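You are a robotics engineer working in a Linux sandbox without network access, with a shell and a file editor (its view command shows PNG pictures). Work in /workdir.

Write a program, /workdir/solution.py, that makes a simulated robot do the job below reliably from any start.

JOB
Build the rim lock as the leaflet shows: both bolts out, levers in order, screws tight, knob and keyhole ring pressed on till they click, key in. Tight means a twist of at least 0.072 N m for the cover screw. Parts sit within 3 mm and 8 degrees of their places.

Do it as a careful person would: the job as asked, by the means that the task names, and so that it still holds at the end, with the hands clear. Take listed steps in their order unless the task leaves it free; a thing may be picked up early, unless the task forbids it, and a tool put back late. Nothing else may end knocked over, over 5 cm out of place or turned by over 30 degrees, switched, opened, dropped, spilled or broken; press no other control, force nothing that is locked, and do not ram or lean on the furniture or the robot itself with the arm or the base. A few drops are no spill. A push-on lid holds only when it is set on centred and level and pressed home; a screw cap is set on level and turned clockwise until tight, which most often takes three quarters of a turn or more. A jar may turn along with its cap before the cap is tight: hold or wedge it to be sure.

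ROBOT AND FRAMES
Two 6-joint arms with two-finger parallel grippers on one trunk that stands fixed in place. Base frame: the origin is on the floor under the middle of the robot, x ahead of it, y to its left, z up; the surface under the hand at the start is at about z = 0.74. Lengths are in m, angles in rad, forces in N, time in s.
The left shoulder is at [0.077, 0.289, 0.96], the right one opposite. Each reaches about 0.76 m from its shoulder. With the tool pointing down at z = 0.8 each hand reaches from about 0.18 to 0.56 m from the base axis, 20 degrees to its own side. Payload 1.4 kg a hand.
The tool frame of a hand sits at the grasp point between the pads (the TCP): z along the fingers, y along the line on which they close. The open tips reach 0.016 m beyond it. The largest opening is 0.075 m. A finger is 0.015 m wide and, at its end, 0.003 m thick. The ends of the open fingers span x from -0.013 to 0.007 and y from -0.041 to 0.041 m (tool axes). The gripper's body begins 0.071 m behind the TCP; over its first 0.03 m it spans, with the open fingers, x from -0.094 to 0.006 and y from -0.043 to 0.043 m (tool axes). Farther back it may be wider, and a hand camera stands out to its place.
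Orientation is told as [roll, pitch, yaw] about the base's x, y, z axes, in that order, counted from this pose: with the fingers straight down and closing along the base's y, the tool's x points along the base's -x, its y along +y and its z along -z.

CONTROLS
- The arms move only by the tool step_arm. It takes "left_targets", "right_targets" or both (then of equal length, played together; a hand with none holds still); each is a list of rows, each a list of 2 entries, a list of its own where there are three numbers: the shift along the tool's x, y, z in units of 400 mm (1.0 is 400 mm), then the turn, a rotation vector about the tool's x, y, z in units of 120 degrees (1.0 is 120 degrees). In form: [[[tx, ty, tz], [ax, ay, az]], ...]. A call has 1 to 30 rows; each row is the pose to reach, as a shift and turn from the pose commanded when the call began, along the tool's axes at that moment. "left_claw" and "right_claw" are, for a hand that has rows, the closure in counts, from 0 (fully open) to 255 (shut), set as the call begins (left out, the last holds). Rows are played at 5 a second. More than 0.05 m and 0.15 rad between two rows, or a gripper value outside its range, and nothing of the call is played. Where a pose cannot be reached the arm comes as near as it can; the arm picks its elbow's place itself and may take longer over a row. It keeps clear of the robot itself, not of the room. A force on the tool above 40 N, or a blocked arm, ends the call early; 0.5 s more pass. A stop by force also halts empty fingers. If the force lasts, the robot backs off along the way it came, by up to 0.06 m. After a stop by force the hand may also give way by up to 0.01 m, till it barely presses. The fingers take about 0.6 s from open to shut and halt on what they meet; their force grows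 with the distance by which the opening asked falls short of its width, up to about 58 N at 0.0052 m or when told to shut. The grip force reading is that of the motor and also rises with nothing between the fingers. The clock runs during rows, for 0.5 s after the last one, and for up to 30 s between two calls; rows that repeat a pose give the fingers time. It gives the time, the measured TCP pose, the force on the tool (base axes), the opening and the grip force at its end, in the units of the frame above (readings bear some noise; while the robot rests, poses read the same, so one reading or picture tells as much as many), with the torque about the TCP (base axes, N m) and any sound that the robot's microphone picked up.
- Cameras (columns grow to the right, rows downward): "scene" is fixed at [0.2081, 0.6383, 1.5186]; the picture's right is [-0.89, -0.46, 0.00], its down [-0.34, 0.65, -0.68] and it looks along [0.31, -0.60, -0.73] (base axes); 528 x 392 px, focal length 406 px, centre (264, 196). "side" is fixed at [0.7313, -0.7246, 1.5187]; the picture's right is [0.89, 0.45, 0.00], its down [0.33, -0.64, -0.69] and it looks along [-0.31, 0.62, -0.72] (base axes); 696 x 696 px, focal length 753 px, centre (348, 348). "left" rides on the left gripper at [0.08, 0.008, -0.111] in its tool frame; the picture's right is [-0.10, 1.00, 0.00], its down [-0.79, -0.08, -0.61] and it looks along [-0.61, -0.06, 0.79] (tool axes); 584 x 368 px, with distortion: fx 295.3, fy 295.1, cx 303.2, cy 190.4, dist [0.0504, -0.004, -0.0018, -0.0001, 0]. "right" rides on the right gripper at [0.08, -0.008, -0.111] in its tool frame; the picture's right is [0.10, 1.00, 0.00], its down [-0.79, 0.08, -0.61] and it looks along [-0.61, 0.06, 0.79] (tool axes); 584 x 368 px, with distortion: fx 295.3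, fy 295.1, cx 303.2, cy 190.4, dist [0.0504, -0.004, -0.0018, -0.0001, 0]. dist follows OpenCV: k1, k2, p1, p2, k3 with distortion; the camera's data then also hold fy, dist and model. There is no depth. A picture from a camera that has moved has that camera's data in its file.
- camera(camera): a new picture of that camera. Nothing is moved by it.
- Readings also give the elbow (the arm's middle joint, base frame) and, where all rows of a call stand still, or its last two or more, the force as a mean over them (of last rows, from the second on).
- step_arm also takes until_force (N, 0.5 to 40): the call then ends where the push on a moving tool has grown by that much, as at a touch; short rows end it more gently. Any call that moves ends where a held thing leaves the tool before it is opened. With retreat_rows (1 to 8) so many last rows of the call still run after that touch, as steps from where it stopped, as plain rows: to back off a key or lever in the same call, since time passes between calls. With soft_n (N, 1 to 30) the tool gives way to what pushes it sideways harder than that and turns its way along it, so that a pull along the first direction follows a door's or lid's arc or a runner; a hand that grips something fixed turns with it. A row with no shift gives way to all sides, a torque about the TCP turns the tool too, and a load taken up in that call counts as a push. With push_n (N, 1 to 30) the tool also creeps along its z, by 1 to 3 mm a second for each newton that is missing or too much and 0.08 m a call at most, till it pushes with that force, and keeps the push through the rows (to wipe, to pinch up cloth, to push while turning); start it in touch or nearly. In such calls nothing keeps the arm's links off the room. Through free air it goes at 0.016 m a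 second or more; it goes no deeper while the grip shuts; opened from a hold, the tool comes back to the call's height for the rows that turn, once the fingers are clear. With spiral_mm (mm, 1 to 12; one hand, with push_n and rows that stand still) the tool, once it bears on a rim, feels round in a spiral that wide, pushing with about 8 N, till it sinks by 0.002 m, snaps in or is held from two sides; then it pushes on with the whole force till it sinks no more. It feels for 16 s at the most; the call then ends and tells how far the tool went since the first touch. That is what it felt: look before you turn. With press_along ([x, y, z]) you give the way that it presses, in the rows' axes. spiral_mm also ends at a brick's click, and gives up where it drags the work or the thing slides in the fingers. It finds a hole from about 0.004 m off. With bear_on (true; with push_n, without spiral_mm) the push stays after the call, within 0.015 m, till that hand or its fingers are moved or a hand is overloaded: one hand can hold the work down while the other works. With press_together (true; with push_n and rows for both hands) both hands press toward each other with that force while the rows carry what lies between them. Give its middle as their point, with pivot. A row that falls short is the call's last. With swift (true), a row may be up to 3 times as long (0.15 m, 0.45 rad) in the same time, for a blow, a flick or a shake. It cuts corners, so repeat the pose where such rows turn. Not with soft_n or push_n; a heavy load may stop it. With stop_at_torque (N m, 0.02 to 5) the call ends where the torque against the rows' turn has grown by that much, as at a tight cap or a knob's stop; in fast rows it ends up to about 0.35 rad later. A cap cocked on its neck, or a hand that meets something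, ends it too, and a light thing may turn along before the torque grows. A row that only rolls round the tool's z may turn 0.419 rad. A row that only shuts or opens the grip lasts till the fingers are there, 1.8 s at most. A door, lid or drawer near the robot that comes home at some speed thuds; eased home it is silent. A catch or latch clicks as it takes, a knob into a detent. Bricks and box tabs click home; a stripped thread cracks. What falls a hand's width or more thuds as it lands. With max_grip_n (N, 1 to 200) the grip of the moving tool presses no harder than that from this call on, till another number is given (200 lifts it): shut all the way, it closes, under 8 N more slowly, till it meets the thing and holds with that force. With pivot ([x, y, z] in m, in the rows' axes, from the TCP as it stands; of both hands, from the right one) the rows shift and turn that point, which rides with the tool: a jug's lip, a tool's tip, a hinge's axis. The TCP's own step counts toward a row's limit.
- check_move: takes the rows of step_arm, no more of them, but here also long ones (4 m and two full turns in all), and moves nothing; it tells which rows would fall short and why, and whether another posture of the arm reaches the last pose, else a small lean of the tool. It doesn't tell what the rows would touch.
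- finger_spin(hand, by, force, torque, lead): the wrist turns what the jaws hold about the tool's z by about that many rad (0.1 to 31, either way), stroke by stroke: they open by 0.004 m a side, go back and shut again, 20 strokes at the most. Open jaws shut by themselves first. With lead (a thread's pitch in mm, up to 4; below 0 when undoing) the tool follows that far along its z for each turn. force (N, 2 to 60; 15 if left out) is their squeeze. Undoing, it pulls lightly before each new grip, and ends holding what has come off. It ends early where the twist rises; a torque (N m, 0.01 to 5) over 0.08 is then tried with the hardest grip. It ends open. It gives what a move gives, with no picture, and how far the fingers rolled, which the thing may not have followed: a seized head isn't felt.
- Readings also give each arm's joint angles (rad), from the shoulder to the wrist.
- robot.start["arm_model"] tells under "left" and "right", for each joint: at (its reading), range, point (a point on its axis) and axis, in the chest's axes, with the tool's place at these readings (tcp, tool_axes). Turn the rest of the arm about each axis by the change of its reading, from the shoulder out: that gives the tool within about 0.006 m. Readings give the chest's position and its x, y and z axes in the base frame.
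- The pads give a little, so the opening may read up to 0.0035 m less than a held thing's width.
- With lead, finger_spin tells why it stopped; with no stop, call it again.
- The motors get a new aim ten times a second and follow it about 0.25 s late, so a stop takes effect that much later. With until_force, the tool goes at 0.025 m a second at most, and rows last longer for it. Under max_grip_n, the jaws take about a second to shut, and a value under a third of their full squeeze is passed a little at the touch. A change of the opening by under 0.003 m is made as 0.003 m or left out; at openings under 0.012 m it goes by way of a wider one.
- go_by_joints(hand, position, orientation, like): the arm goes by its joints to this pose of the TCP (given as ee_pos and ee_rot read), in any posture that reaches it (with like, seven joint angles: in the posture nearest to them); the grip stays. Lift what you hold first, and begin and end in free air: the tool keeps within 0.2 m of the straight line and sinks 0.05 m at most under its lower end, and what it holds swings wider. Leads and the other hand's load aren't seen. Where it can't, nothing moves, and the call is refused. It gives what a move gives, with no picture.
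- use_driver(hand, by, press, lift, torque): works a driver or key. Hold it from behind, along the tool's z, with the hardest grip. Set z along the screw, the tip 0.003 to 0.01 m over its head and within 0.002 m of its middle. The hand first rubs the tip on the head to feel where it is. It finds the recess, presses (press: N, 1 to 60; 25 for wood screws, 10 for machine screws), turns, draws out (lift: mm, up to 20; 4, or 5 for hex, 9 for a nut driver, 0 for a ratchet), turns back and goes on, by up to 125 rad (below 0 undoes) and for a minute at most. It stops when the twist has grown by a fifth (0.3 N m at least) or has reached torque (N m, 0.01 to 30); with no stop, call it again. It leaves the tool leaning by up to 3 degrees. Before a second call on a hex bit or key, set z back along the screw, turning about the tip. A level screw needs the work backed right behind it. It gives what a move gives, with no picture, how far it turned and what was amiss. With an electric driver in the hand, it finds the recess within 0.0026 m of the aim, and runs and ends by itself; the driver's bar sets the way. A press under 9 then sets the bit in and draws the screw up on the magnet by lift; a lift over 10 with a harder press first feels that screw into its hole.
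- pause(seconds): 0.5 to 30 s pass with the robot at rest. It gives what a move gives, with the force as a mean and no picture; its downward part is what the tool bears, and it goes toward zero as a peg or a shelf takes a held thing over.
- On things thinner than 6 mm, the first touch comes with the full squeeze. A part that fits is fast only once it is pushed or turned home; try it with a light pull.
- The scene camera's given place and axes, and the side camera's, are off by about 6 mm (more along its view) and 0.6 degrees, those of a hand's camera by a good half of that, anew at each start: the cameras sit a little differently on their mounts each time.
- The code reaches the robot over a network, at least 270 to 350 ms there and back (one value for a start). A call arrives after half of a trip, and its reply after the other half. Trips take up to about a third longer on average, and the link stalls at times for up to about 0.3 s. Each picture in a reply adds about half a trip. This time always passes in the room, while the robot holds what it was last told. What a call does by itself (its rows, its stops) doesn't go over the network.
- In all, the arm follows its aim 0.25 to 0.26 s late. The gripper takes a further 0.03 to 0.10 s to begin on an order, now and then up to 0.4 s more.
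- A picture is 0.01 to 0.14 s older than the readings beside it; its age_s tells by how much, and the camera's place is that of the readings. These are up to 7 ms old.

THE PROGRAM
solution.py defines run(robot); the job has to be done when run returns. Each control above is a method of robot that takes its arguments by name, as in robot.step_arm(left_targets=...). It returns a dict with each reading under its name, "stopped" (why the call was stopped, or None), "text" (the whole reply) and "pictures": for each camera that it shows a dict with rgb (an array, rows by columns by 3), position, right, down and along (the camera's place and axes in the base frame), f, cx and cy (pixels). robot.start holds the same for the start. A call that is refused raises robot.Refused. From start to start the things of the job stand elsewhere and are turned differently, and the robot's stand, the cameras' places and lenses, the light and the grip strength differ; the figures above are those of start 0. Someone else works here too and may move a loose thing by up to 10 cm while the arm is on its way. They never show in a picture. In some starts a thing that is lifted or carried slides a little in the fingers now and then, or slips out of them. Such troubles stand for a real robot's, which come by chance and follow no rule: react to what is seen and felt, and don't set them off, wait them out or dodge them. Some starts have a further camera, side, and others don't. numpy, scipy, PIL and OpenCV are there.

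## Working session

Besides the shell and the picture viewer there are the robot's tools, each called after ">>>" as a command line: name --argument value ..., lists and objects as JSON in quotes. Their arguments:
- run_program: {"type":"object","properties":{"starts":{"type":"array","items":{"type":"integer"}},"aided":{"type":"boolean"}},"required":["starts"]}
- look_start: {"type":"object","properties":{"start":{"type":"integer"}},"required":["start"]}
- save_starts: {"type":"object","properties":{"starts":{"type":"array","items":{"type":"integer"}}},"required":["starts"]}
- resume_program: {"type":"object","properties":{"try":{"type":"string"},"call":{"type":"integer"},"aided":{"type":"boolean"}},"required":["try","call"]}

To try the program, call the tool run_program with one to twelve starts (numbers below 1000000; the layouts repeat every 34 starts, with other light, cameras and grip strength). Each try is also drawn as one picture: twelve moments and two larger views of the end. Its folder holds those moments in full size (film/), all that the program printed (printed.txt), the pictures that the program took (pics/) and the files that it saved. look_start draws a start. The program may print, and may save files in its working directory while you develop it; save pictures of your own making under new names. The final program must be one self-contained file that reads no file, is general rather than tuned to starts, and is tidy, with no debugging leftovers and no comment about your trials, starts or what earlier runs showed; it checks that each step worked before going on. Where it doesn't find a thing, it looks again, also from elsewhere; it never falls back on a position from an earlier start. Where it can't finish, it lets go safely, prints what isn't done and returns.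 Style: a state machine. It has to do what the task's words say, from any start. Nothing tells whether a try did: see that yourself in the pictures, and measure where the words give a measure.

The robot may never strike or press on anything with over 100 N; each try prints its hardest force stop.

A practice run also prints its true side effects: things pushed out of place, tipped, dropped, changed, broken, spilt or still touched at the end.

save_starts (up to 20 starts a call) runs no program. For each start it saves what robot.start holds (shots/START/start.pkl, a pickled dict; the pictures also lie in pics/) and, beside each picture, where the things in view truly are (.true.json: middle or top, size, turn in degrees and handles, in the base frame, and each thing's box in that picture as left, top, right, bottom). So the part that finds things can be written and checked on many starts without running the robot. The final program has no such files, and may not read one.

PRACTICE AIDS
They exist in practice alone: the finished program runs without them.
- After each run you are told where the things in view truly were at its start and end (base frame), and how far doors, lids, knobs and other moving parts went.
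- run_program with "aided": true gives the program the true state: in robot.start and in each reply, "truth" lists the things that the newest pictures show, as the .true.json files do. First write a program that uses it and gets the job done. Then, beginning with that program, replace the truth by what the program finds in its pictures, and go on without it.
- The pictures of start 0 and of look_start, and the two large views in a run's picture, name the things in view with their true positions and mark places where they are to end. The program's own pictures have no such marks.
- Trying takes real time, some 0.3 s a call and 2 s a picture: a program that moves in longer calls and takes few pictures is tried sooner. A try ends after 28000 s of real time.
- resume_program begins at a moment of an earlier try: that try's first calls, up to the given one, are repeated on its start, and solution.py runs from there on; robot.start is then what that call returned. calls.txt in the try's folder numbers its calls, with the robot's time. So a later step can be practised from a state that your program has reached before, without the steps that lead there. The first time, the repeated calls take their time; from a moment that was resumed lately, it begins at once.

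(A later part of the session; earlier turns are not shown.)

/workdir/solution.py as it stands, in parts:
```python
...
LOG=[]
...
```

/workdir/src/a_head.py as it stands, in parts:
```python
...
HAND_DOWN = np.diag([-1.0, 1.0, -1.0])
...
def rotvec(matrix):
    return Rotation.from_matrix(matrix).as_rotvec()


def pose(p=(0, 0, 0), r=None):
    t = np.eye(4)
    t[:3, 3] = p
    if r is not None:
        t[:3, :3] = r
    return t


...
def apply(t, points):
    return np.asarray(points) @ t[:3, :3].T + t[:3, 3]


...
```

View /tmp/a.png

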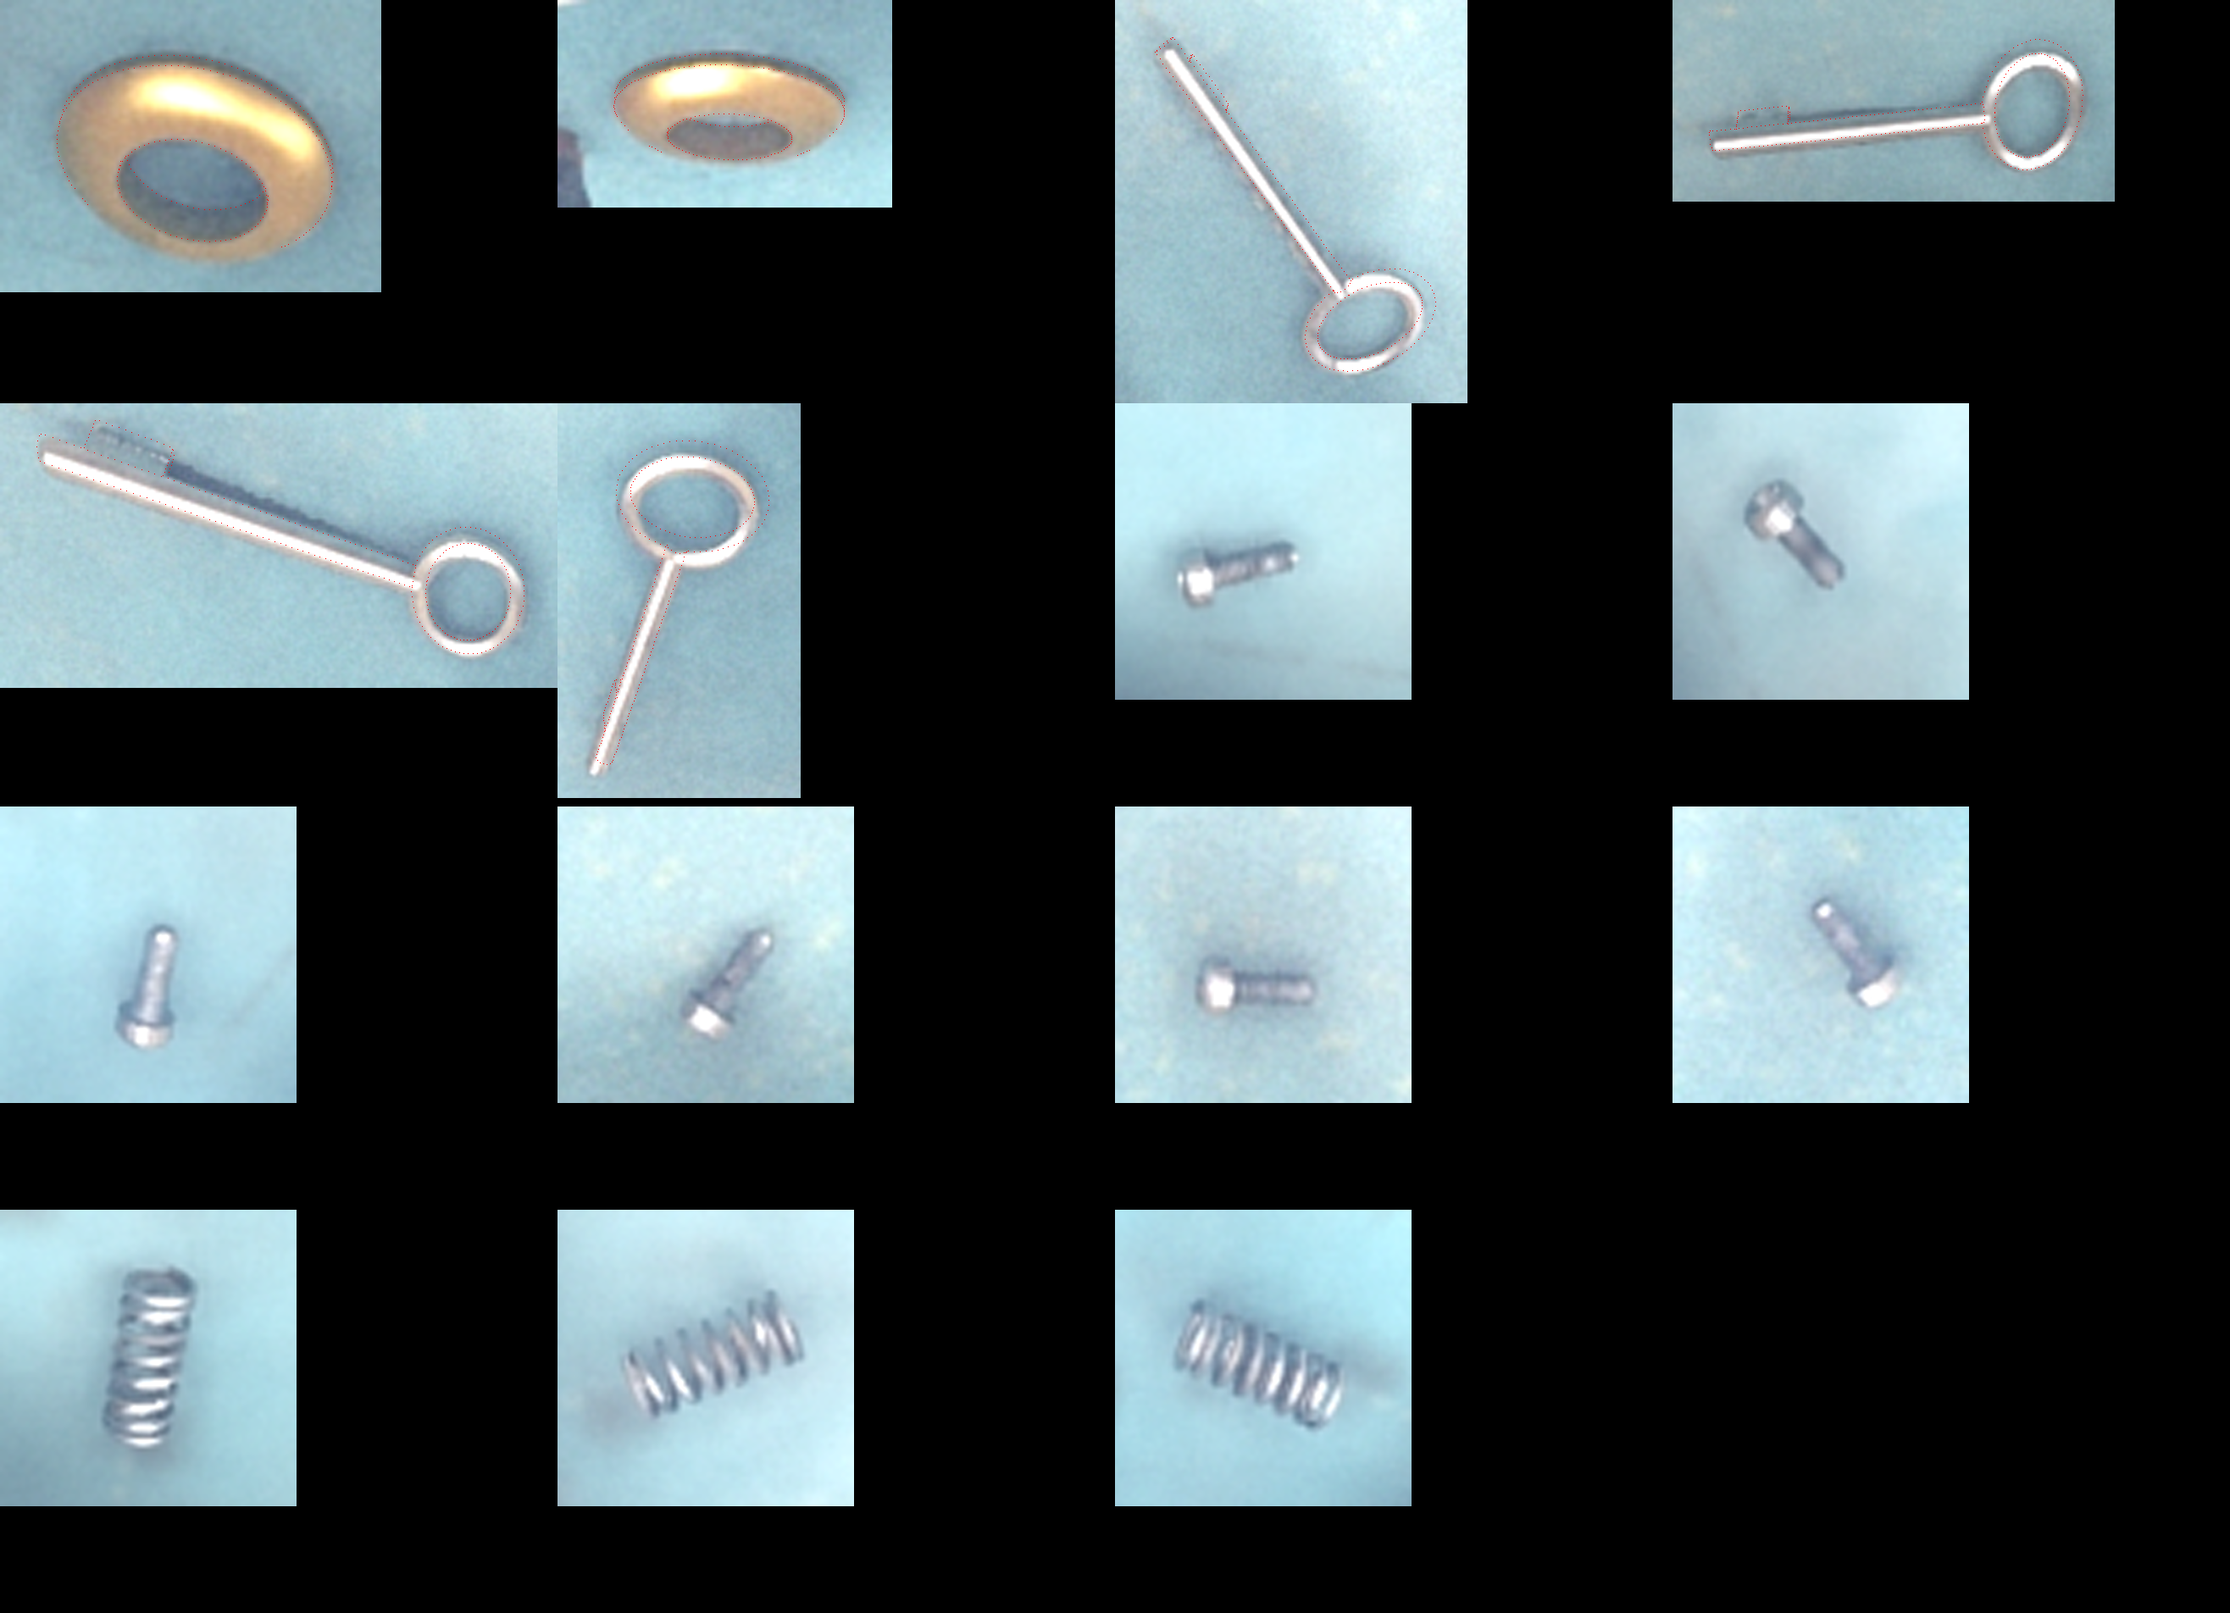

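```bash
cd /workdir; tail -n +48 runs/008_start0/solution.py; head -c 2500 runs/008_start0/out.txt; echo; head -5 runs/008_start0/calls.txt | cut -c1-400; python - <<'E'
import pickle
s=pickle.load(open('shots/0/start.pkl','rb'))
print({k:(v if k not in('pictures','text') else '..') for k,v in s.items()})
E
```

```text
    f=open('out.txt','w')
    def P(*a): print(*a,file=f,flush=True)
    h=Hand(robot,'right'); R=h.R.copy(); rng=np.random.default_rng(0)
    t=np.array([0.45,-0.15,0.83]); h.move(t,R,hold=5); cmd=t.copy(); LOG=[]
    def play(pts,**kw):
        nonlocal cmd
        r=robot.step_arm(right_targets=[[list(R.T@(p-cmd)/0.4),[0,0,0]] for p in pts],**kw); h.upd(r); cmd=pts[-1]
        LOG.append((mode,np.array(pts),h.p,h.R,r['right_wrist_force'])); return (h.p-cmd)*1000
    for mode in ['h0','h3','h10','h25','slow','dith','dith2','desc']:
        E=[];A=[]
        for i in range(10):
            g=t+rng.uniform(-0.004,0.004,3)
            if mode[0]=='h': pts=[g]*(1+int(mode[1:]))
            elif mode=='slow': pts=[cmd+(g-cmd)*(k+1)/12 for k in range(12)]
            elif mode=='dith': pts=[g+np.array([1,0.7,1])*0.004*(1-k/12)*(-1)**(k//2) for k in range(13)]
            elif mode=='dith2': pts=[g+np.array([np.cos(k*1.57),np.sin(k*1.57),np.cos(k*1.57+0.8)])*0.004*(1-k/14) for k in range(15)]
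            elif mode=='desc': pts=[g+np.array([0,0,0.015])*min(1,1-(k-2)/8) for k in range(11)]
            E.append(play(pts)); A.append(np.degrees(logR(h.R@R.T)))
        E=np.array(E); P(mode,'mean',E.mean(0),'sd',E.std(0),'rot',np.mean(A,0),np.std(A,0))
        if mode in('h0','h25'): P(E.T)
    mode='zero'
    P(np.array([play([cmd]) for i in range(12)]).T)
    P(np.array([play([cmd+[0.0002,0,0]]) for i in range(16)]).T)
    P(np.array([play([cmd+[0,0.0003,0]]) for i in range(16)]).T)
    pickle.dump(LOG,open('log.pkl','wb'))
h0 mean [ 0.01 -0.15 -0.17] sd [0.68 1.2  2.06] rot [ 0.04  0.1  -0.01] [0.08 0.25 0.06]
[[-0.6   0.87  0.55 -0.28 -0.76  0.69 -0.1  -0.69  1.08 -0.65]
 [-1.86 -1.91 -0.14  0.17  1.63 -1.21  0.72 -0.66  1.53  0.22]
 [ 2.07 -2.5   2.85  2.18 -2.44 -1.73 -0.93 -2.78  1.22  0.4 ]]
h3 mean [-0.79  0.32 -1.39] sd [0.79 1.1  1.97] rot [ 0.01  0.18 -0.02] [0.08 0.27 0.05]
h10 mean [ 0.1  -0.83 -1.11] sd [1.14 0.86 1.64] rot [0.01 0.18 0.  ] [0.08 0.26 0.05]
h25 mean [-0.07 -1.   -0.91] sd [0.52 1.25 2.15] rot [0.01 0.14 0.02] [0.09 0.23 0.05]
[[ 0.48 -0.81 -0.49 -0.78 -0.22  0.49  0.68  0.37 -0.36 -0.03]
 [-2.64 -2.75 -0.58  0.96 -0.99  0.36 -1.76 -1.95  0.6  -1.23]
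 [ 1.68 -3.26 -2.92  1.24  1.07 -4.05 -2.81 -1.53  1.77 -0.33]]
slow mean [-0.22 -0.32  0.22] sd [0.73 0.7  1.83] rot [ 0.03  0.01 -0.01] [0.09 0.21 0.03]
dith mean [-0.45 -0.44 -0.53] sd [0.9  0.61 1.17] rot [0.   0.14 0.01] [0.07 0.21 0.05]
dith2 mean [ 0.23 -0.41  0.4 ] sd [0.49 0.47 0.63] rot [0.05 0.01 0.02] [0.05 0.08 0.04]
desc mean [0.95 0.03 2.82] sd [0.81 0.67 0.85] rot [ 0.11 -0.25 -0.01] [0.05 0.1  0.08]
[[1.43 1.43 1.33 1.33 1.33 1.33 1.33 1.23 1.23 1.23 1.23 1.23]
 [0.19 0.19 0.19 0.19 0.19 0.19 0.19 0.19 0.09 0.09 0.09 0.09]
 [4.39 4.39 4.29 4.29 4.29 4.19 4.19 4.19 4.09 4.09 4.09 3.99]]
[[ 0.93  1.13  0.83  0.63  0.43  0.93  0.33  0.13 -0.07 -0.27 -0.67 -0.87  0.23 -0.37  0.93  0.93]
 [ 0.09  0.09 -0.01 -0.01 -0.01 -0.31  0.19  0.19  0.19  0.19  0.19  0.19  0.19  1.59  1.09  0.49]
 [ 3.99  3.19  2.89  2.89  2.89  2.89  2.39  2.39  2.39  2.39  2.09  2.19  1.39  1.99  0.89  0.99]]
[[ 0.83  0.83  0.73  0.23  0.13  0.03  0.03  0.73  0.83  0.83  0.83  0.43  0.43  0.43  0.43  0.43]
 [ 0.19 -0.11 -0.21 -0.01 -0.31 -0.21 -0.51 -0.21 -0.51 -0.71 -1.01 -0.31 -0.61 -0.91 -1.21 -1.51]
 [ 0.99  0.99  1.09  0.79  0.69  0.69  0.69  0.79  0.79  0.89  0.89  0.79  0.79  0.79  0.79  0.79]]

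1 3.1 s step_arm
2 4.1 s step_arm
3 5.1 s step_arm
4 6.1 s step_arm
5 7.1 s step_arm
{'stopped': None, 'text': '..', 'time': 0.0, 'left_ee_pos': [0.3132, 0.1121, 0.9645], 'left_ee_rot': [-0.005, 0.004, -0.003], 'left_wrist_force': [0.4, 0.2, 1.2], 'left_ft_torque': [-0.02, 0.0, -0.03], 'left_opening': 0.075, 'left_finger_force': 0.0, 'left_joint angles': [0.562, 0.307, 0.0, 1.531, 1.304, 1.566, 0.559], 'left_elbow': [0.144, 0.247, 1.212], 'right_ee_pos': [0.3396, -0.2012, 0.9642], 'right_ee_rot': [0.002, 0.002, -0.003], 'right_wrist_force': [-0.2, -0.5, 0.2], 'right_ft_torque': [-0.02, 0.0, -0.02], 'right_opening': 0.075, 'right_finger_force': 0.0, 'right_joint angles': [0.295, 0.255, 0.0, 1.599, 1.288, 1.567, 0.297], 'right_elbow': [0.1431, -0.2751, 1.215], 'chest position': [0.0, -0.0, 0.9601], 'chest axes': [[1.0, 0.0, 0.0], [0.0, 1.0, 0.0], [0.0, 0.0, 1.0]], 'pictures': '..', 'arm_model': {'left': {'at': [0.5613, 0.30683, 0.0, 1.53118, 1.30446, 1.56504, 0.55833], 'range': [[-2.58309, 3.01942], [-1.53589, 2.05949], [0.0, 0.0], [0.03491, 3.05433], [-1.53589, 1.53589], [0.03491, 3.10669], [-2.05949, 2.05949]], 'point': [[0.06, 0.3, -0.0409], [0.0769, 0.2893, 0.0], [0.0769, 0.2893, 0.0], [0.1444, 0.2469, 0.2517], [0.3579, 0.1127, 0.2449], [0.3913, 0.0917, 0.1708], [0.3577, 0.1126, 0.1356]], 'axis': [[0.0, 0.0, -1.0], [0.5323, 0.8465, 0.0], [0.0, 0.0, 0.0], [0.5323, 0.8465, 0.0], [0.5323, 0.8465, 0.0], [0.8465, -0.5323, -0.0009], [0.0038, 0.0045, 1.0]], 'slides': [False, False, False, False, False, False, False], 'tcp': [0.3132, 0.1121, 0.0047], 'tool_axes': [[-1.0, 0.0031, 0.0038], [0.0031, 1.0, -0.0045], [-0.0038, -0.0045, -1.0]]}, 'right': {'at': [0.29444, 0.25569, 0.0, 1.59925, 1.28823, 1.568, 0.29723], 'range': [[-2.58309, 3.01942], [-1.53589, 2.05949], [0.0, 0.0], [0.03491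, 3.05433], [-1.53589, 1.53589], [0.03491, 3.10669], [-2.05949, 2.05949]], 'point': [[0.06, -0.3, -0.0409], [0.0791, -0.2942, 0.0], [0.0791, -0.2942, 0.0], [0.143, -0.2748, 0.2554], [0.3842, -0.2017, 0.2443], [0.4219, -0.1903, 0.1703], [0.384, -0.2016, 0.135]], 'axis': [[0.0, 0.0, 1.0], [-0.2902, 0.957, 0.0], [0.0, 0.0, 0.0], [-0.2902, 0.957, 0.0], [-0.2902, 0.957, 0.0], [-0.957, -0.2902, 0.0016], [-0.0023, 0.0022, -1.0]], 'slides': [False, False, False, False, False, False, False], 'tcp': [0.3397, -0.2012, 0.0041], 'tool_axes': [[-1.0, 0.0028, 0.0024], [0.0028, 1.0, 0.0022], [-0.0023, 0.0022, -1.0]]}}}
```

```bash
cd /workdir; cat tools/kinfit.py; tail -n +48 runs/006_start0/solution.py | head -40
```

```text
from sfm import *
np.set_printoptions(precision=2,suppress=True,linewidth=200)
L=pickle.load(open('/workdir/runs/006_start0/log.pkl','rb')); P=pickle.load(open('/workdir/runs/006_start0/poses.pkl','rb'))
s=pickle.load(open('/workdir/shots/0/start.pkl','rb'))
for hand in ['right','left']:
    k=Kin(s['arm_model'][hand],np.array(s['chest position'])); I=[i for i in P if L[i]['hand']==hand]
    print(hand,'fk vs reading mm',np.abs([k.fk(L[i]['q'])[0]-L[i]['p'] for i in I]).max(0)*1000, np.degrees(np.abs([logR(k.fk(L[i]['q'])[1]@L[i]['R'].T) for i in I]).max(0)))
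    print('cam in tool',np.std([L[i]['R'].T@(campose(L[i]['pic'])[0]-L[i]['p']) for i in I],0)*1000,np.mean([L[i]['R'].T@(campose(L[i]['pic'])[0]-L[i]['p']) for i in I],0)*1000)
    def res(x,mode):
        out=[]
        for i in I:
            l=L[i]; p,R,Jc=k.fk(l['q'],True); c0,Rn=campose(l['pic'])
            com=-R[:,2]*0.12; tau=-(Jc[2]+np.cross(Jc[3:].T,com)[:,2])
            dq=x[:6]+x[6:12]*tau*(mode>0)
            p2,R2=k.fk(l['q']+dq); dR=R2@R.T
            c=p2+dR@(c0-p)+R2@x[12:15]; Rc=rv(R2@x[15:18])@dR@Rn
            c=c+np.array([x[18],x[19],x[22]])+x[20]*(c-[0.4,0,0.74])
            ct,Rt=P[i]; e=logR(Rt@Rc.T)
            out+=list((ct-c+np.cross(e,p-c0))*1000)+list(np.degrees(e)*3)
        return np.r_[out,x/np.array([.05]*6+[.2]*6+[.005]*3+[.03]*3+[.01,.01,.02,1,.003])*0.3]
    for mode in [0,1]:
        r=least_squares(res,np.zeros(23),args=(mode,)); e=r.fun[:6*len(I)].reshape(-1,6)
        print(mode,'rms mm',e[:,:3].std(0),'deg',e[:,3:].std(0)/3); x=r.x
        print(' off',np.degrees(x[:6]),'comp',x[6:12],'mount',x[12:15]*1000,np.degrees(x[15:18]),'g',x[18:]*1000)
    r=h.r.pause(seconds=0.5); h.upd(r)
    p=h.shot(); LOG.append(dict(tag=tag,hand=h.n,pic=p,p=h.p,R=h.R,q=h.q,op=r[h.n+'_opening'],F=r[h.n+'_wrist_force']))
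def look(h,t,yaw,pitch,dist,tag,aim=(-0.42,0,0.9)):
    R=rot([0,-np.radians(pitch),0]); R=Rot.from_euler('z',yaw,degrees=True).as_matrix()@R
    a=np.array(aim)/np.linalg.norm(aim)
    p=np.array(t)-R@a*dist-R@np.array([0.08,0,-0.111])
    if p[2]<0.80 or h.kin.ik(p,R,h.q) is None: print('skip',tag,yaw,pitch,end='; '); return
    if np.linalg.norm(p-h.p)>0.08 and min(p[2],h.p[2])<0.85:
        h.move([h.p[0],h.p[1],max(h.p[2],0.85)]); 
        pp=np.array([p[0],p[1],max(p[2],0.85)])
        if h.kin.ik(pp,R,h.q) is not None: h.move(pp,R)
    h.move(p,R); shot(h,tag)
def run(robot):
    h=Hand(robot,'right'); l=Hand(robot,'left')
    l.move([0.3,0.3,0.93])
    c=[0.455,-0.165,0.755]
    for yaw,pitch,d in [(0,0,0.25),(0,-15,0.2),(0,10,0.19),(45,0,0.2),(90,0,0.2),(120,-15,0.2),(-45,0,0.2),(-85,0,0.2),(-85,-20,0.2)]:
        look(h,c,yaw,pitch,d,'case')
    for tag,c in [('cover',[0.51,-0.391,0.76]),('driver',[0.47,-0.6,0.75]),('follower',[0.33,-0.427,0.749]),('spring',[0.37,-0.342,0.746]),('latch',[0.292,-0.218,0.748]),('screw',[0.345,-0.135,0.743])]:
        for yaw,pitch in [(0,0),(60,-10),(-70,10)]:
            look(h,c,yaw,pitch,0.195,tag)
    for yaw,pitch in [(0,0),(30,10),(-10,20)]: look(h,[0.624,-0.116,0.749],yaw,pitch,0.2,'dead')
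    h.move([0.35,-0.3,0.93],rot([0,0,0]))
    for claw in [0,60,120,180,220,255]:
        h.move(h.p,claw=claw,hold=4); shot(h,'claw')
    h=l
    for tag,c in [('lever',[0.382,0.046,0.755]),('lever',[0.497,0.041,0.755]),('key',[0.508,0.262,0.743]),('screw',[0.283,0.326,0.744])]:
        for yaw,pitch in [(0,0),(60,-10),(-70,10)]:
            look(h,c,yaw,pitch,0.195,tag)
    for tag,c in [('knob',[0.519,0.356,0.764]),('rose',[0.629,0.359,0.744]),('spindle',[0.667,0.19,0.771])]:
        for yaw,pitch in [(0,0),(30,20),(-20,35)]:
            look(h,c,yaw,pitch,0.21,tag)
    h.move([0.35,0.3,0.93],rot([0,0,0]))
    for claw in [0,60,120,180,220,255]:
        h.move(h.p,claw=claw,hold=4); shot(h,'claw')
    pickle.dump(LOG,open('log.pkl','wb'))
```

```bash
cd /workdir; cat > src/e_kin.py <<'E'

# ---------------------------------------------------------------- arm geometry

def spun(axis, angles):
    """Poses that turn about the x, y or z axis (0, 1 or 2) by an array of angles."""
    i, j = (axis + 1) % 3, (axis + 2) % 3
    t = np.tile(np.eye(4), (*np.shape(angles), 1, 1))
    t[..., i, i] = t[..., j, j] = np.cos(angles)
    t[..., j, i] = np.sin(angles)
    t[..., i, j] = -t[..., j, i]
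    return t


class Linkage:
    """Kinematics of one arm. At zero the upper arm stands, the forearm is level and the hand hangs."""
    AXES = (2, 1, 1, 1, 0, 2)

    def __init__(self, model, chest):
        moving = [0, 1, 3, 4, 5, 6]
        at, limits, axes, points = (np.array(model[k])[moving] for k in ("at", "range", "axis", "point"))
        points = (points + chest) * 1000
        tool = pose((np.array(model["tcp"]) + chest) * 1000, Rotation.from_matrix(model["tool_axes"]).as_matrix().T)
        wrist = points[4] + axes[4] * ((points[5] - points[4]) @ axes[4])
        self.base = np.r_[points[0, :2], points[1, 2]]
        self.lengths = np.linalg.norm(np.diff([self.base, *points[1:4], wrist], axis=0), axis=1)
        self.wrist = apply(inv(tool), wrist)
        offset, upper, fore, drop = self.lengths
        self.links = [pose(self.base), pose(X * offset), pose(Z * upper), pose(X * fore), pose(-Z * drop), pose()]
        self.flange = inv(pose(self.wrist, HAND_DOWN))
        start = self.joints(tool)
        signs = np.sign([frame[:3, k] @ axis for frame, k, axis in zip(self.frames(start), self.AXES, axes)])
        self.limits = np.sort(start[:, None] + signs[:, None] * (limits - at[:, None]))

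    def frames(self, joints):
        """The pose of each link, and last that of the tool."""
        frames = [np.eye(4)]
        for link, axis, angle in zip(self.links, self.AXES, np.moveaxis(joints, -1, 0)):
            frames.append(frames[-1] @ link @ spun(axis, angle))
        return frames[1:] + [frames[-1] @ self.flange]

    def tool(self, joints):
        return self.frames(joints)[-1]

    def joints(self, tool):
        """Joint angles for tool poses; NaN where the arm is too short."""
        offset, upper, fore, drop = self.lengths
        x, y, z = np.moveaxis(tool[..., :3, :3] @ self.wrist + tool[..., :3, 3] - self.base, -1, 0)
        yaw = np.arctan2(y, x)
        m = spun(2, -yaw)[..., :3, :3] @ tool[..., :3, :3] @ HAND_DOWN
        pitch = np.arctan2(m[..., 0, 2], m[..., 2, 2])
        out, up = np.hypot(x, y) - offset + drop * np.sin(pitch), z + drop * np.cos(pitch)
        span = np.hypot(out, up)
        with np.errstate(invalid="ignore"):
            shoulder = np.arctan2(out, up) - np.arccos((upper ** 2 + span ** 2 - fore ** 2) / (2 * upper * span))
            elbow = np.arcsin((upper ** 2 + fore ** 2 - span ** 2) / (2 * upper * fore))
            side = -np.arcsin(m[..., 1, 2])
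        return np.stack([yaw, shoulder, elbow, pitch - shoulder - elbow, side,
                         np.arctan2(m[..., 1, 0], m[..., 1, 1])], -1)

    def leeway(self, tool):
        """Degrees left to the nearest joint limit or to the stretched elbow."""
        joints = self.joints(tool)
        room = np.minimum(joints - self.limits[:, 0], self.limits[:, 1] - joints)
        room[..., 2] = np.minimum(room[..., 2], (joints[..., 2] + np.pi / 2 - 0.2) / 2)
        return np.degrees(np.nan_to_num(room.min(-1), nan=-1.0))
E
cat > /tmp/t.py <<'E'
import sys,pickle; sys.path.insert(0,"/workdir/tools")
for f in ('a_head','e_kin'): exec(open(f'/workdir/src/{f}.py').read())
np.set_printoptions(precision=2,suppress=True,linewidth=200)
L=pickle.load(open('/workdir/runs/006_start0/log.pkl','rb'))
for n in (0,7):
  s=pickle.load(open(f'/workdir/shots/{n}/start.pkl','rb'))
  for side in('left','right'):
    k=Linkage(s['arm_model'][side],np.array(s['chest position'])); print(k.base,k.lengths,k.wrist,np.degrees(k.limits).T)
    E=[];D=[]
    for l in L:
        if l['hand']==side:
            T=pose(l['p']*1000,l['R']); q=k.joints(T); E.append(np.abs(k.tool(q)-T).max()); D.append(np.abs(q-k.joints(pose(L[0 if side=='right' else 31]['p']*1000,L[0 if side=='right' else 31]['R'])))-np.abs(l['q']-L[0 if side=='right' else 31]['q']))
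    print(max(E),np.abs(D).max(0)*1000)
E
python /tmp/t.py
```

```text
[ 60.  300.  960.1] [ 20.   264.02 252.27  74.06] [ -44.      0.03 -166.31] [[-173.    -88.01 -101.75 -164.24  -88.   -118.01]
 [ 148.    117.99   71.25   11.76   88.    117.99]]
5.684341886080801e-13 [1.76 1.9  6.36 7.13 2.25 2.34]
[  60.  -300.   960.1] [ 19.96 263.99 252.28  73.94] [ -44.02   -0.07 -166.37] [[-148.01  -87.99 -101.76 -164.24  -88.   -117.99]
 [ 172.99  118.01   71.24   11.76   88.    118.01]]
2.2737367544323206e-13 [2.08 4.59 5.35 5.5  1.46 2.73]
[ 60.  299.9 960. ] [ 20.01 264.03 252.18  74.02] [ -44.04   -0.07 -166.24] [[-173.    -87.99 -101.76 -164.25  -88.   -117.99]
 [ 148.    118.01   71.24   11.75   88.    118.01]]
4.547473508864641e-13 [1.77 2.6  4.54 6.11 2.22 2.23]
[  60.  -300.1  960. ] [ 19.99 264.01 252.31  74.04] [ -43.96    0.02 -166.31] [[-147.99  -88.01 -101.76 -164.24  -88.   -118.02]
 [ 173.01  117.99   71.24   11.76   88.    117.98]]
3.410605131648481e-13 [2.05 3.83 5.33 5.83 1.54 2.91]
```

```bash
cd /workdir; cat src/a_head.py src/e_kin.py > solution.py; cat >> solution.py <<'E'
import pickle
def run(robot):
    st=robot.start; rng=np.random.default_rng(0); LOG=[]
    for side,sg in(('right',-1),('left',1)):
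      k=Linkage(st['arm_model'][side],np.array(st['chest position']))
      def rd(r): return pose(np.array(r[side+'_ee_pos'])*1000,Rotation.from_euler('xyz',r[side+'_ee_rot']).as_matrix()@HAND_DOWN)
      for p,rpy in [((450,sg*150,850),(0,0,0)),((300,sg*250,850),(0,0.2,0.8))][:2 if sg<0 else 1]:
        cmd=pose(p,Rotation.from_euler('xyz',rpy).as_matrix()@HAND_DOWN)
        r=robot.go_by_joints(hand=side,position=list(np.array(p)/1000),orientation=list(rpy)); LOG.append((side,'go',[cmd],rd(r),r['time'],r[side+'_wrist_force'])); print(r['text'][:300])
        def play(tag,Ts,**kw):
            nonlocal cmd
            rows=[[list(cmd[:3,:3].T@(t[:3,3]-cmd[:3,3])/400),list(rotvec(cmd[:3,:3].T@t[:3,:3])/np.radians(120))] for t in Ts]
            r=robot.step_arm(**{side+'_targets':rows},**kw); cmd=Ts[-1]; LOG.append((side,tag,Ts,rd(r),r['time'],r[side+'_wrist_force']))
        q0=k.joints(cmd)
        for tag,amp,n in (('big',0.02,4),('slow',0.02,16)):
          for i in range(16):
            g=q0+rng.uniform(-.01,.01,6); s=rng.choice([-1,1],6)
            play(tag,[k.tool(g-s*amp*min(1,(n-j)/n)) for j in range(-2,n+1)])
        q=k.joints(cmd)
        for j in (0,1,2,3,4,5):
          for d in [1]*10+[-1]*10 if sg<0 and p[0]>400 else []:
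            q=q+np.eye(6)[j]*d*0.002; play(f'j{j}',[k.tool(q)])
    pickle.dump(LOG,open('log.pkl','wb'))
E
```

```text
(no output)
```

>>> run_program --starts '[1]'

```text
start 1: the program ran to its end; ended at 460 s after 219 calls; force stops 0; side effects: none; picture: runs/010_start1/film.png
truly, at the start (base frame, m): brass deadbolt middle [0.278, -0.04, 0.749], turned -103.0 degrees; red lock lever middle [0.562, 0.1, 0.755], turned -90.0 degrees; yellow lock lever middle [0.388, 0.101, 0.755], turned -90.0 degrees; green lock lever middle [0.62, 0.1, 0.755], turned -90.0 degrees; blue lock lever middle [0.504, 0.1, 0.755], turned -90.0 degrees; white lock lever middle [0.446, 0.1, 0.755], turned -90.0 degrees; bevelled brass bolt middle [0.332, -0.354, 0.748], turned 124.0 degrees; latch spring middle [0.624, -0.333, 0.746], turned -140.0 degrees; brass follower middle [0.282, -0.243, 0.749], turned -103.0 degrees; black lock cover middle [0.509, -0.34, 0.761], turned 120.0 degrees; square spindle middle [0.56, 0.225, 0.771], turned -90.0 degrees; brass knob rose middle [0.29, 0.127, 0.744], turned -21.0 degrees; long bit key middle [0.584, 0.009, 0.743], turned -172.0 degrees; cover screw middle [0.666, -0.105, 0.744], turned -72.0 degrees; cover screw middle [0.618, 0.269, 0.744], turned 100.0 degrees; white china knob middle [0.456, 0.336, 0.764], turned 130.0 degrees
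truly, at the end (base frame, m): brass deadbolt middle [0.278, -0.04, 0.749], turned -103.0 degrees; red lock lever middle [0.562, 0.1, 0.755], turned -90.0 degrees; yellow lock lever middle [0.388, 0.101, 0.755], turned -90.0 degrees; green lock lever middle [0.62, 0.1, 0.755], turned -90.0 degrees; blue lock lever middle [0.504, 0.1, 0.755], turned -90.0 degrees; white lock lever middle [0.446, 0.1, 0.755], turned -90.0 degrees; bevelled brass bolt middle [0.332, -0.354, 0.748], turned 124.0 degrees; latch spring middle [0.624, -0.333, 0.746], turned -140.0 degrees; brass follower middle [0.282, -0.243, 0.749], turned -103.0 degrees; black lock cover middle [0.509, -0.34, 0.761], turned 120.0 degrees; square spindle middle [0.56, 0.225, 0.771], turned -90.0 degrees; brass knob rose middle [0.29, 0.127, 0.744], turned -21.0 degrees; long bit key middle [0.584, 0.009, 0.743], turned -172.0 degrees; cover screw middle [0.666, -0.105, 0.744], turned -72.0 degrees; cover screw middle [0.618, 0.269, 0.744], turned 100.0 degrees; white china knob middle [0.456, 0.336, 0.764], turned 130.0 degrees
time: 1.4
left_ee_pos: [0.2781, 0.4379, 0.995]
left_ee_rot: [0.01, -0.002, -0.001]
left_wrist_force: [-0.7, 0.0, 0.8]
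left_ft_torque: [0.0, -0.01, 0.01]
left_opening: 0.0749
left_finger_force: 0.0
left_joint angles: [-0.478, 0.087, 0.0, 1.676, 1.374, 1.58, -0.48]
left_elbow: [0.0979, 0.3201, 1.2229]
time: 238.6
left_ee_pos: [0.2781, 0.4379, 0.9951]
left_ee_rot: [0.009, -0.002, -0.001]
left_wrist_force: [0.1, 0.8, -0.5]
left_ft_torque: [-0.01, 0.03, 0.0]
left_opening: 0.0749
left_finger_force: 0.0
left_joint angles: [-0.48, 0.087, 0.0, 1.676, 1.374, 1.58, -0.48]
left_elbow: [0.0979, 0.3201, 1.22
time: 350.1
left_ee_pos: [0.4519, 0.146, 0.8487]
left_ee_rot: [-0.002, -0.012, -0.012]
left_wrist_force: [-2.1, 0.8, 0.1]
left_ft_torque: [-0.01, -0.03, -0.04]
left_opening: 0.0749
left_finger_force: 0.1
left_joint angles: [0.34, 0.817, 0.0, 1.197, 1.114, 1.574, 0.33]
left_elbow: [0.26, 0.2289, 1.14
```

```bash
cd /workdir; cat > /tmp/t.py <<'E'
import sys,pickle; sys.path.insert(0,"/workdir/tools")
for f in ('a_head','e_kin'): exec(open(f'/workdir/src/{f}.py').read())
np.set_printoptions(precision=1,suppress=True,linewidth=200)
L=pickle.load(open('/workdir/runs/010_start1/log.pkl','rb')); s=pickle.load(open(f'/workdir/shots/1/start.pkl','rb'))
K={side:Linkage(s['arm_model'][side],np.array(s['chest position'])) for side in('left','right')}
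for key,g in itertools.groupby(L,lambda l:l[:2]):
    g=list(g); k=K[key[0]]; C=np.array([k.joints(l[2][-1]) for l in g]); Q=np.array([k.joints(l[3]) for l in g]); E=(Q-C)*1000
    if key[1]=='go': print(key,E)
    elif key[1][0]=='j':
        j=int(key[1][1]); print(key,E[:,j],'others moved',np.abs(np.diff(Q,axis=0)).mean(0)*1000)
    else:
        S=np.sign(C-np.array([k.joints(l[2][0]) for l in g])); print(key,'dt',np.diff([l[4] for l in g]).mean())
        for j in range(6): print('  ',j,'+',E[S[:,j]>0,j].mean().round(1),E[S[:,j]>0,j].std().round(1),' -',E[S[:,j]<0,j].mean().round(1),E[S[:,j]<0,j].std().round(1))
        F=np.array([l[5] for l in g]); print('   F',F.mean(0),F.std(0))
E
python /tmp/t.py
```

```text
('right', 'go') [[ 0.6  4.6 -3.7  1.2  2.9 -0.6]]
('right', 'big') dt 2.2333333333333334
   0 + -2.2 2.0  - 2.9 1.0
   1 + -4.1 3.9  - 4.9 2.9
   2 + -0.4 6.2  - 1.6 2.5
   3 + -0.6 3.8  - 0.3 3.5
   4 + -2.4 3.8  - 4.1 1.8
   5 + -3.4 3.1  - 1.9 1.7
   F [ 0.4 -0.2  0.2] [2.4 1.  0.5]
('right', 'slow') dt 4.640000000000001
   0 + -2.1 1.0  - 2.0 1.3
   1 + -5.6 3.0  - 3.8 2.8
   2 + 4.1 5.1  - 2.1 5.7
   3 + -3.9 5.3  - 1.0 3.7
   4 + -4.0 2.4  - 3.6 2.2
   5 + -2.9 2.1  - 3.4 1.2
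   F [-0.1 -0.1 -0.1] [2.7 1.  0.5]
('right', 'j0') [ 1.5 -0.4  1.2 -1.4 -4.6 -4.1 -4.2 -2.7 -4.7 -0.8 -2.3  0.4 -0.1  1.7  3.3  5.5  4.2  3.9  2.6  2.7] others moved [2.  0.7 2.5 2.1 1.1 1.4]
('right', 'j1') [-3.8 -5.8 -3.6 -6.3 -0.  -3.5 -4.6  4.   2.7  1.4  3.8  5.9  6.3  8.6  7.1  8.9 10.8 11.4 10.   9.8] others moved [1.5 2.1 4.8 4.2 0.7 0.9]
('right', 'j2') [  3.    7.4   8.4   2.2   8.6   4.9   2.9   1.2   2.3   0.8   2.8   0.1  -4.5  -0.   -6.8  -5.4  -7.   -3.7  -7.  -15.6] others moved [1.1 1.2 3.8 2.7 0.5 0.7]
('right', 'j3') [ 4.4  3.5 -4.5 -0.3 -6.6 -6.1  0.8 -3.8 -6.1 -3.2  0.1  3.   8.2  9.6  6.   9.7 11.  16.9 -3.7 -1.3] others moved [0.8 1.9 4.4 4.1 0.5 0.7]
('right', 'j4') [-3.  -5.  -3.9 -5.9  2.5 -1.4 -4.6 -6.6 -8.6  0.4  0.8  3.2  6.4  3.3  6.   0.5 -0.1  1.9  3.9  6.8] others moved [1.2 0.7 2.2 1.6 2.5 1.2]
('right', 'j5') [-0.5 -2.5 -4.5 -6.5 -4.7 -6.6 -1.7 -3.8 -6.5 -8.5 -6.5 -3.4 -1.7  0.2  0.8  0.2  2.1  4.1  0.9  2.9] others moved [0.7 0.7 1.  1.  0.5 1.2]
('right', 'go') [[ 0.5  4.4 -3.8  3.2  3.  -1.8]]
('right', 'big') dt 2.2399999999999975
   0 + -2.1 1.6  - 1.9 2.0
   1 + -2.6 3.4  - 4.3 2.2
   2 + -1.4 2.5  - 3.3 3.3
   3 + -1.6 3.4  - 1.4 2.7
   4 + -4.2 1.6  - 4.3 2.0
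   5 + -2.7 1.5  - 4.4 2.0
   F [-0.1 -0.2 -0.2] [1.  0.7 0.5]
('right', 'slow') dt 4.633333333333334
   0 + -0.2 1.4  - 3.4 1.8
   1 + -3.6 1.8  - 4.3 1.8
   2 + -0.9 3.1  - 1.7 2.2
   3 + -1.4 3.1  - 1.7 2.3
   4 + -4.1 2.9  - 4.7 3.0
   5 + -5.3 2.7  - 1.2 1.7
   F [ 0.3  0.5 -0.1] [0.7 0.6 0.6]
('left', 'go') [[ -8.6   2.5  -1.3 -13.2   2.   -3.4]]
('left', 'big') dt 2.2333333333333334
   0 + -1.6 2.9  - 2.9 1.5
   1 + -7.0 3.4  - 6.7 3.3
   2 + 0.6 4.0  - 9.4 8.3
   3 + -2.3 5.1  - -0.0 1.1
   4 + -3.3 1.4  - 2.9 2.7
   5 + -4.0 0.9  - 2.3 3.3
   F [ 0.3 -0.2 -0.2] [2.3 1.  0.8]
('left', 'slow') dt 4.653333333333334
   0 + -2.4 1.0  - 1.9 2.1
   1 + -3.3 1.6  - 5.4 3.8
   2 + 2.3 6.5  - 1.2 3.5
   3 + -2.4 4.7  - 1.6 4.2
   4 + -1.7 2.4  - 2.6 1.8
   5 + -2.7 2.7  - 4.1 2.7
   F [ 1.  -0.4  0.1] [1.6 0.8 0.4]
```

```bash
cd /workdir; cat >> /tmp/t.py <<'E'
print('----')
for tag in ('j0','j5','j2'):
    g=[l for l in L if l[1]==tag]; k=K['right']; print(tag)
    print(np.array([np.r_[l[3][:3,3]-l[2][-1][:3,3],1000*rotvec(l[3][:3,:3]@l[2][-1][:3,:3].T)] for l in g]).T)
    print(np.array([1000*(k.joints(l[3])-k.joints(l[2][-1])) for l in g]).T)
E
python /tmp/t.py | sed -n '/----/,$p'
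```

```text
----
j0
[[-0.8 -0.  -1.2 -0.9 -0.7 -0.7 -0.3 -0.4 -0.1 -0.2  0.2 -0.2  0.4 -0.3 -2.  -2.1 -1.5 -1.1 -1.1 -1. ]
 [ 1.3  1.   0.8 -0.2 -1.4 -1.1 -1.1 -0.5 -1.2 -0.5 -0.8  0.2  0.4  1.   1.1  2.   1.8  1.4  1.2  1.2]
 [ 1.6  1.6  0.7  0.5  0.   0.3  0.2  0.2  0.2  1.2  1.3  1.3  1.1  0.1 -1.9 -1.7 -0.6 -0.8 -0.5 -0.2]
 [ 4.8  6.8  2.7  2.7  4.7  4.6  4.7  4.7  4.7 -1.3  0.7  0.7  2.8  2.8  0.6  0.7  1.7  0.8  1.8  0.7]
 [-0.5 -1.4  1.5  1.5  3.6  3.6  1.6  1.6  1.6  1.4  1.5  1.5 -1.5 -0.5  3.5  1.5  1.5 -0.5 -0.5  1.4]
 [-1.8 -3.8 -1.8 -5.8 -2.8 -2.8 -2.8 -2.8 -4.8 -1.7  0.3  2.3  2.2  4.2  1.3  3.3  2.2  3.3 -1.8 -0.7]]
[[ 1.5 -0.4  1.2 -1.4 -4.6 -4.1 -4.2 -2.7 -4.7 -0.8 -2.3  0.4 -0.1  1.7  3.3  5.5  4.2  3.9  2.6  2.7]
 [-5.4 -4.3 -4.1 -4.4 -3.2 -3.  -3.3 -3.1 -3.1 -0.9 -0.5 -0.5 -1.  -1.  -1.3 -2.6 -2.  -2.4 -3.8 -1.2]
 [ 2.9  0.7  4.7  6.   6.2  4.8  5.3  4.9  4.9 -2.9 -4.1 -4.2 -3.   1.3 10.6 11.8  6.2  7.4  8.5  3.1]
 [ 0.4 -0.1 -0.1 -1.1 -1.3 -0.  -2.1 -2.  -2.   5.6  5.8  5.8  1.6 -1.6 -6.3 -8.  -3.4 -5.7 -5.9 -0.8]
 [ 4.3  5.9  3.1  3.1  5.6  5.6  4.9  5.   5.  -0.7  1.1  1.1  2.1  2.4  1.8  1.2  2.1  0.5  1.5  1.2]
 [-3.3 -3.4 -2.9 -4.3  1.9  1.4  1.4 -0.  -0.  -0.9  2.5  1.8  2.4  2.6 -2.  -2.3 -1.9 -0.6 -4.3 -3.4]]
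j5
[[-0.9 -0.8 -0.8 -0.8 -0.3 -1.1 -0.9 -0.9 -1.  -1.  -1.  -0.9 -0.3 -0.2 -0.1  0.1 -0.  -0.   0.3  0.3]
 [ 1.3  1.3  1.4  1.5 -0.2  0.3 -0.7 -0.1  0.3  0.3  0.3  1.   0.3  0.3  0.2  0.6  0.5  0.4  0.6  0.5]
 [ 0.   0.   0.   0.  -0.8 -1.8 -0.6 -1.  -1.  -1.  -1.  -0.6  0.7  0.6  0.7  0.7  0.7  0.7  0.6  0.6]
 [ 6.7  6.7  6.6  6.6  1.7 -0.4 -0.5 -0.5 -0.5 -0.6 -0.5 -0.5 -0.4 -0.4  0.6  1.7  1.7  1.8  0.8  0.8]
 [ 1.6  1.6  1.5  1.5 -1.6  1.4  1.4  1.3  1.3  1.3  1.3  1.3 -0.6 -0.6 -0.6 -2.6 -2.5 -2.5 -3.6 -3.5]
 [ 0.2 -1.8 -3.8 -5.8 -5.7 -5.7 -2.7 -3.7 -5.7 -7.7 -5.7 -0.7 -0.7  1.3  1.3  1.3  3.3  5.3  2.3  4.3]]
[[ 0.8  0.7  0.7  0.7 -1.1  0.9 -1.1  0.1  0.8  0.8  0.8  2.6  1.   1.1  0.5  1.1  1.1  1.1  1.3  1.3]
 [-2.8 -2.4 -2.4 -2.4 -3.6 -1.4 -3.  -1.8 -1.8 -1.8 -1.8 -0.4 -2.2 -1.6 -1.7 -2.7 -3.1 -3.1 -2.5 -2.5]
 [ 5.2  4.4  4.4  4.4  9.2  9.9  8.1  7.5  7.5  7.5  7.5  3.3  1.   0.2  0.   1.4  2.2  2.2  1.3  1.3]
 [-3.2 -2.9 -2.9 -2.9 -7.7 -7.2 -3.6 -4.3 -4.3 -4.3 -4.3 -1.5  0.8  0.9  0.9 -1.7 -2.  -2.  -2.4 -2.4]
 [ 6.8  6.8  6.8  6.8  1.1  0.1  0.   0.   0.   0.   0.   0.  -0.6 -0.6  0.4  0.7  0.7  0.7 -0.5 -0.5]
 [-0.5 -2.5 -4.5 -6.5 -4.7 -6.6 -1.7 -3.8 -6.5 -8.5 -6.5 -3.4 -1.7  0.2  0.8  0.2  2.1  4.1  0.9  2.9]]
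j2
[[-1.1 -1.6 -1.4 -0.5 -1.1 -0.8 -0.3 -0.6  0.2  0.6  0.1 -0.9 -0.2 -0.6  0.3 -0.4 -0.1 -0.8 -0.2  1.2]
 [ 0.7 -1.   1.   0.4 -0.1 -0.2 -0.1 -0.5  0.1  0.5  0.3 -0.1  0.2  0.2  1.4  0.5 -0.   0.5  0.5  1.6]
 [-3.  -2.9 -3.1 -1.3 -2.3 -1.3 -0.8 -1.  -0.4 -0.1 -0.5 -0.8  0.1 -0.2  0.5  0.3  0.6 -0.5  0.7  1.2]
 [-3.7 -5.1 -2.4 -0.7 -2.1 -1.5 -0.8 -2.2  0.5  1.2  0.5 -2.2 -1.8 -1.5 -1.  -2.7 -2.4 -3.1 -1.7 -0.2]
 [ 4.5  6.6  2.7  1.8  1.9  2.   0.2  3.2 -1.6 -3.5 -1.6  4.2  2.1  2.  -1.1  2.8  2.7  4.6  2.5 -0.6]
 [ 2.3 -0.6  2.3  1.3  1.4  1.4  1.4 -0.6  0.4  0.4  0.4  1.4  0.4  0.4  2.3  0.4  0.3  0.3  0.3  2.3]]
[[  3.1  -0.1   3.7   1.3   1.3   0.7   0.5  -0.2   0.2   0.7   0.7   0.9   1.    1.2   3.5   1.9   0.5   2.1   1.4   2.7]
 [  5.6   3.2   2.6   1.9   0.6   0.4   0.2   2.   -0.6  -0.6  -0.6   2.3   2.6   0.7   2.5   2.6   2.8   3.7   2.6   5.9]
 [  3.    7.4   8.4   2.2   8.6   4.9   2.9   1.2   2.3   0.8   2.8   0.1  -4.5  -0.   -6.8  -5.4  -7.   -3.7  -7.  -15.6]
 [ -3.2  -2.7  -7.7  -2.1  -6.7  -2.9  -2.7   0.6  -3.5  -3.9  -3.9   2.4   4.6   1.8   3.6   6.3   7.5   5.4   7.3   9.2]
 [ -2.   -2.6  -1.3  -0.1  -1.3  -0.7  -0.7  -1.   -0.1  -0.   -0.   -0.7  -1.   -0.7  -1.3  -1.6  -1.3  -1.3  -0.7  -0.4]
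 [ -0.8  -0.6  -1.4   0.1   0.    0.7   0.9  -0.4   0.1  -0.3  -0.3   0.5  -0.6  -0.9  -1.1  -1.5  -0.2  -1.7  -1.1  -0.5]]
```

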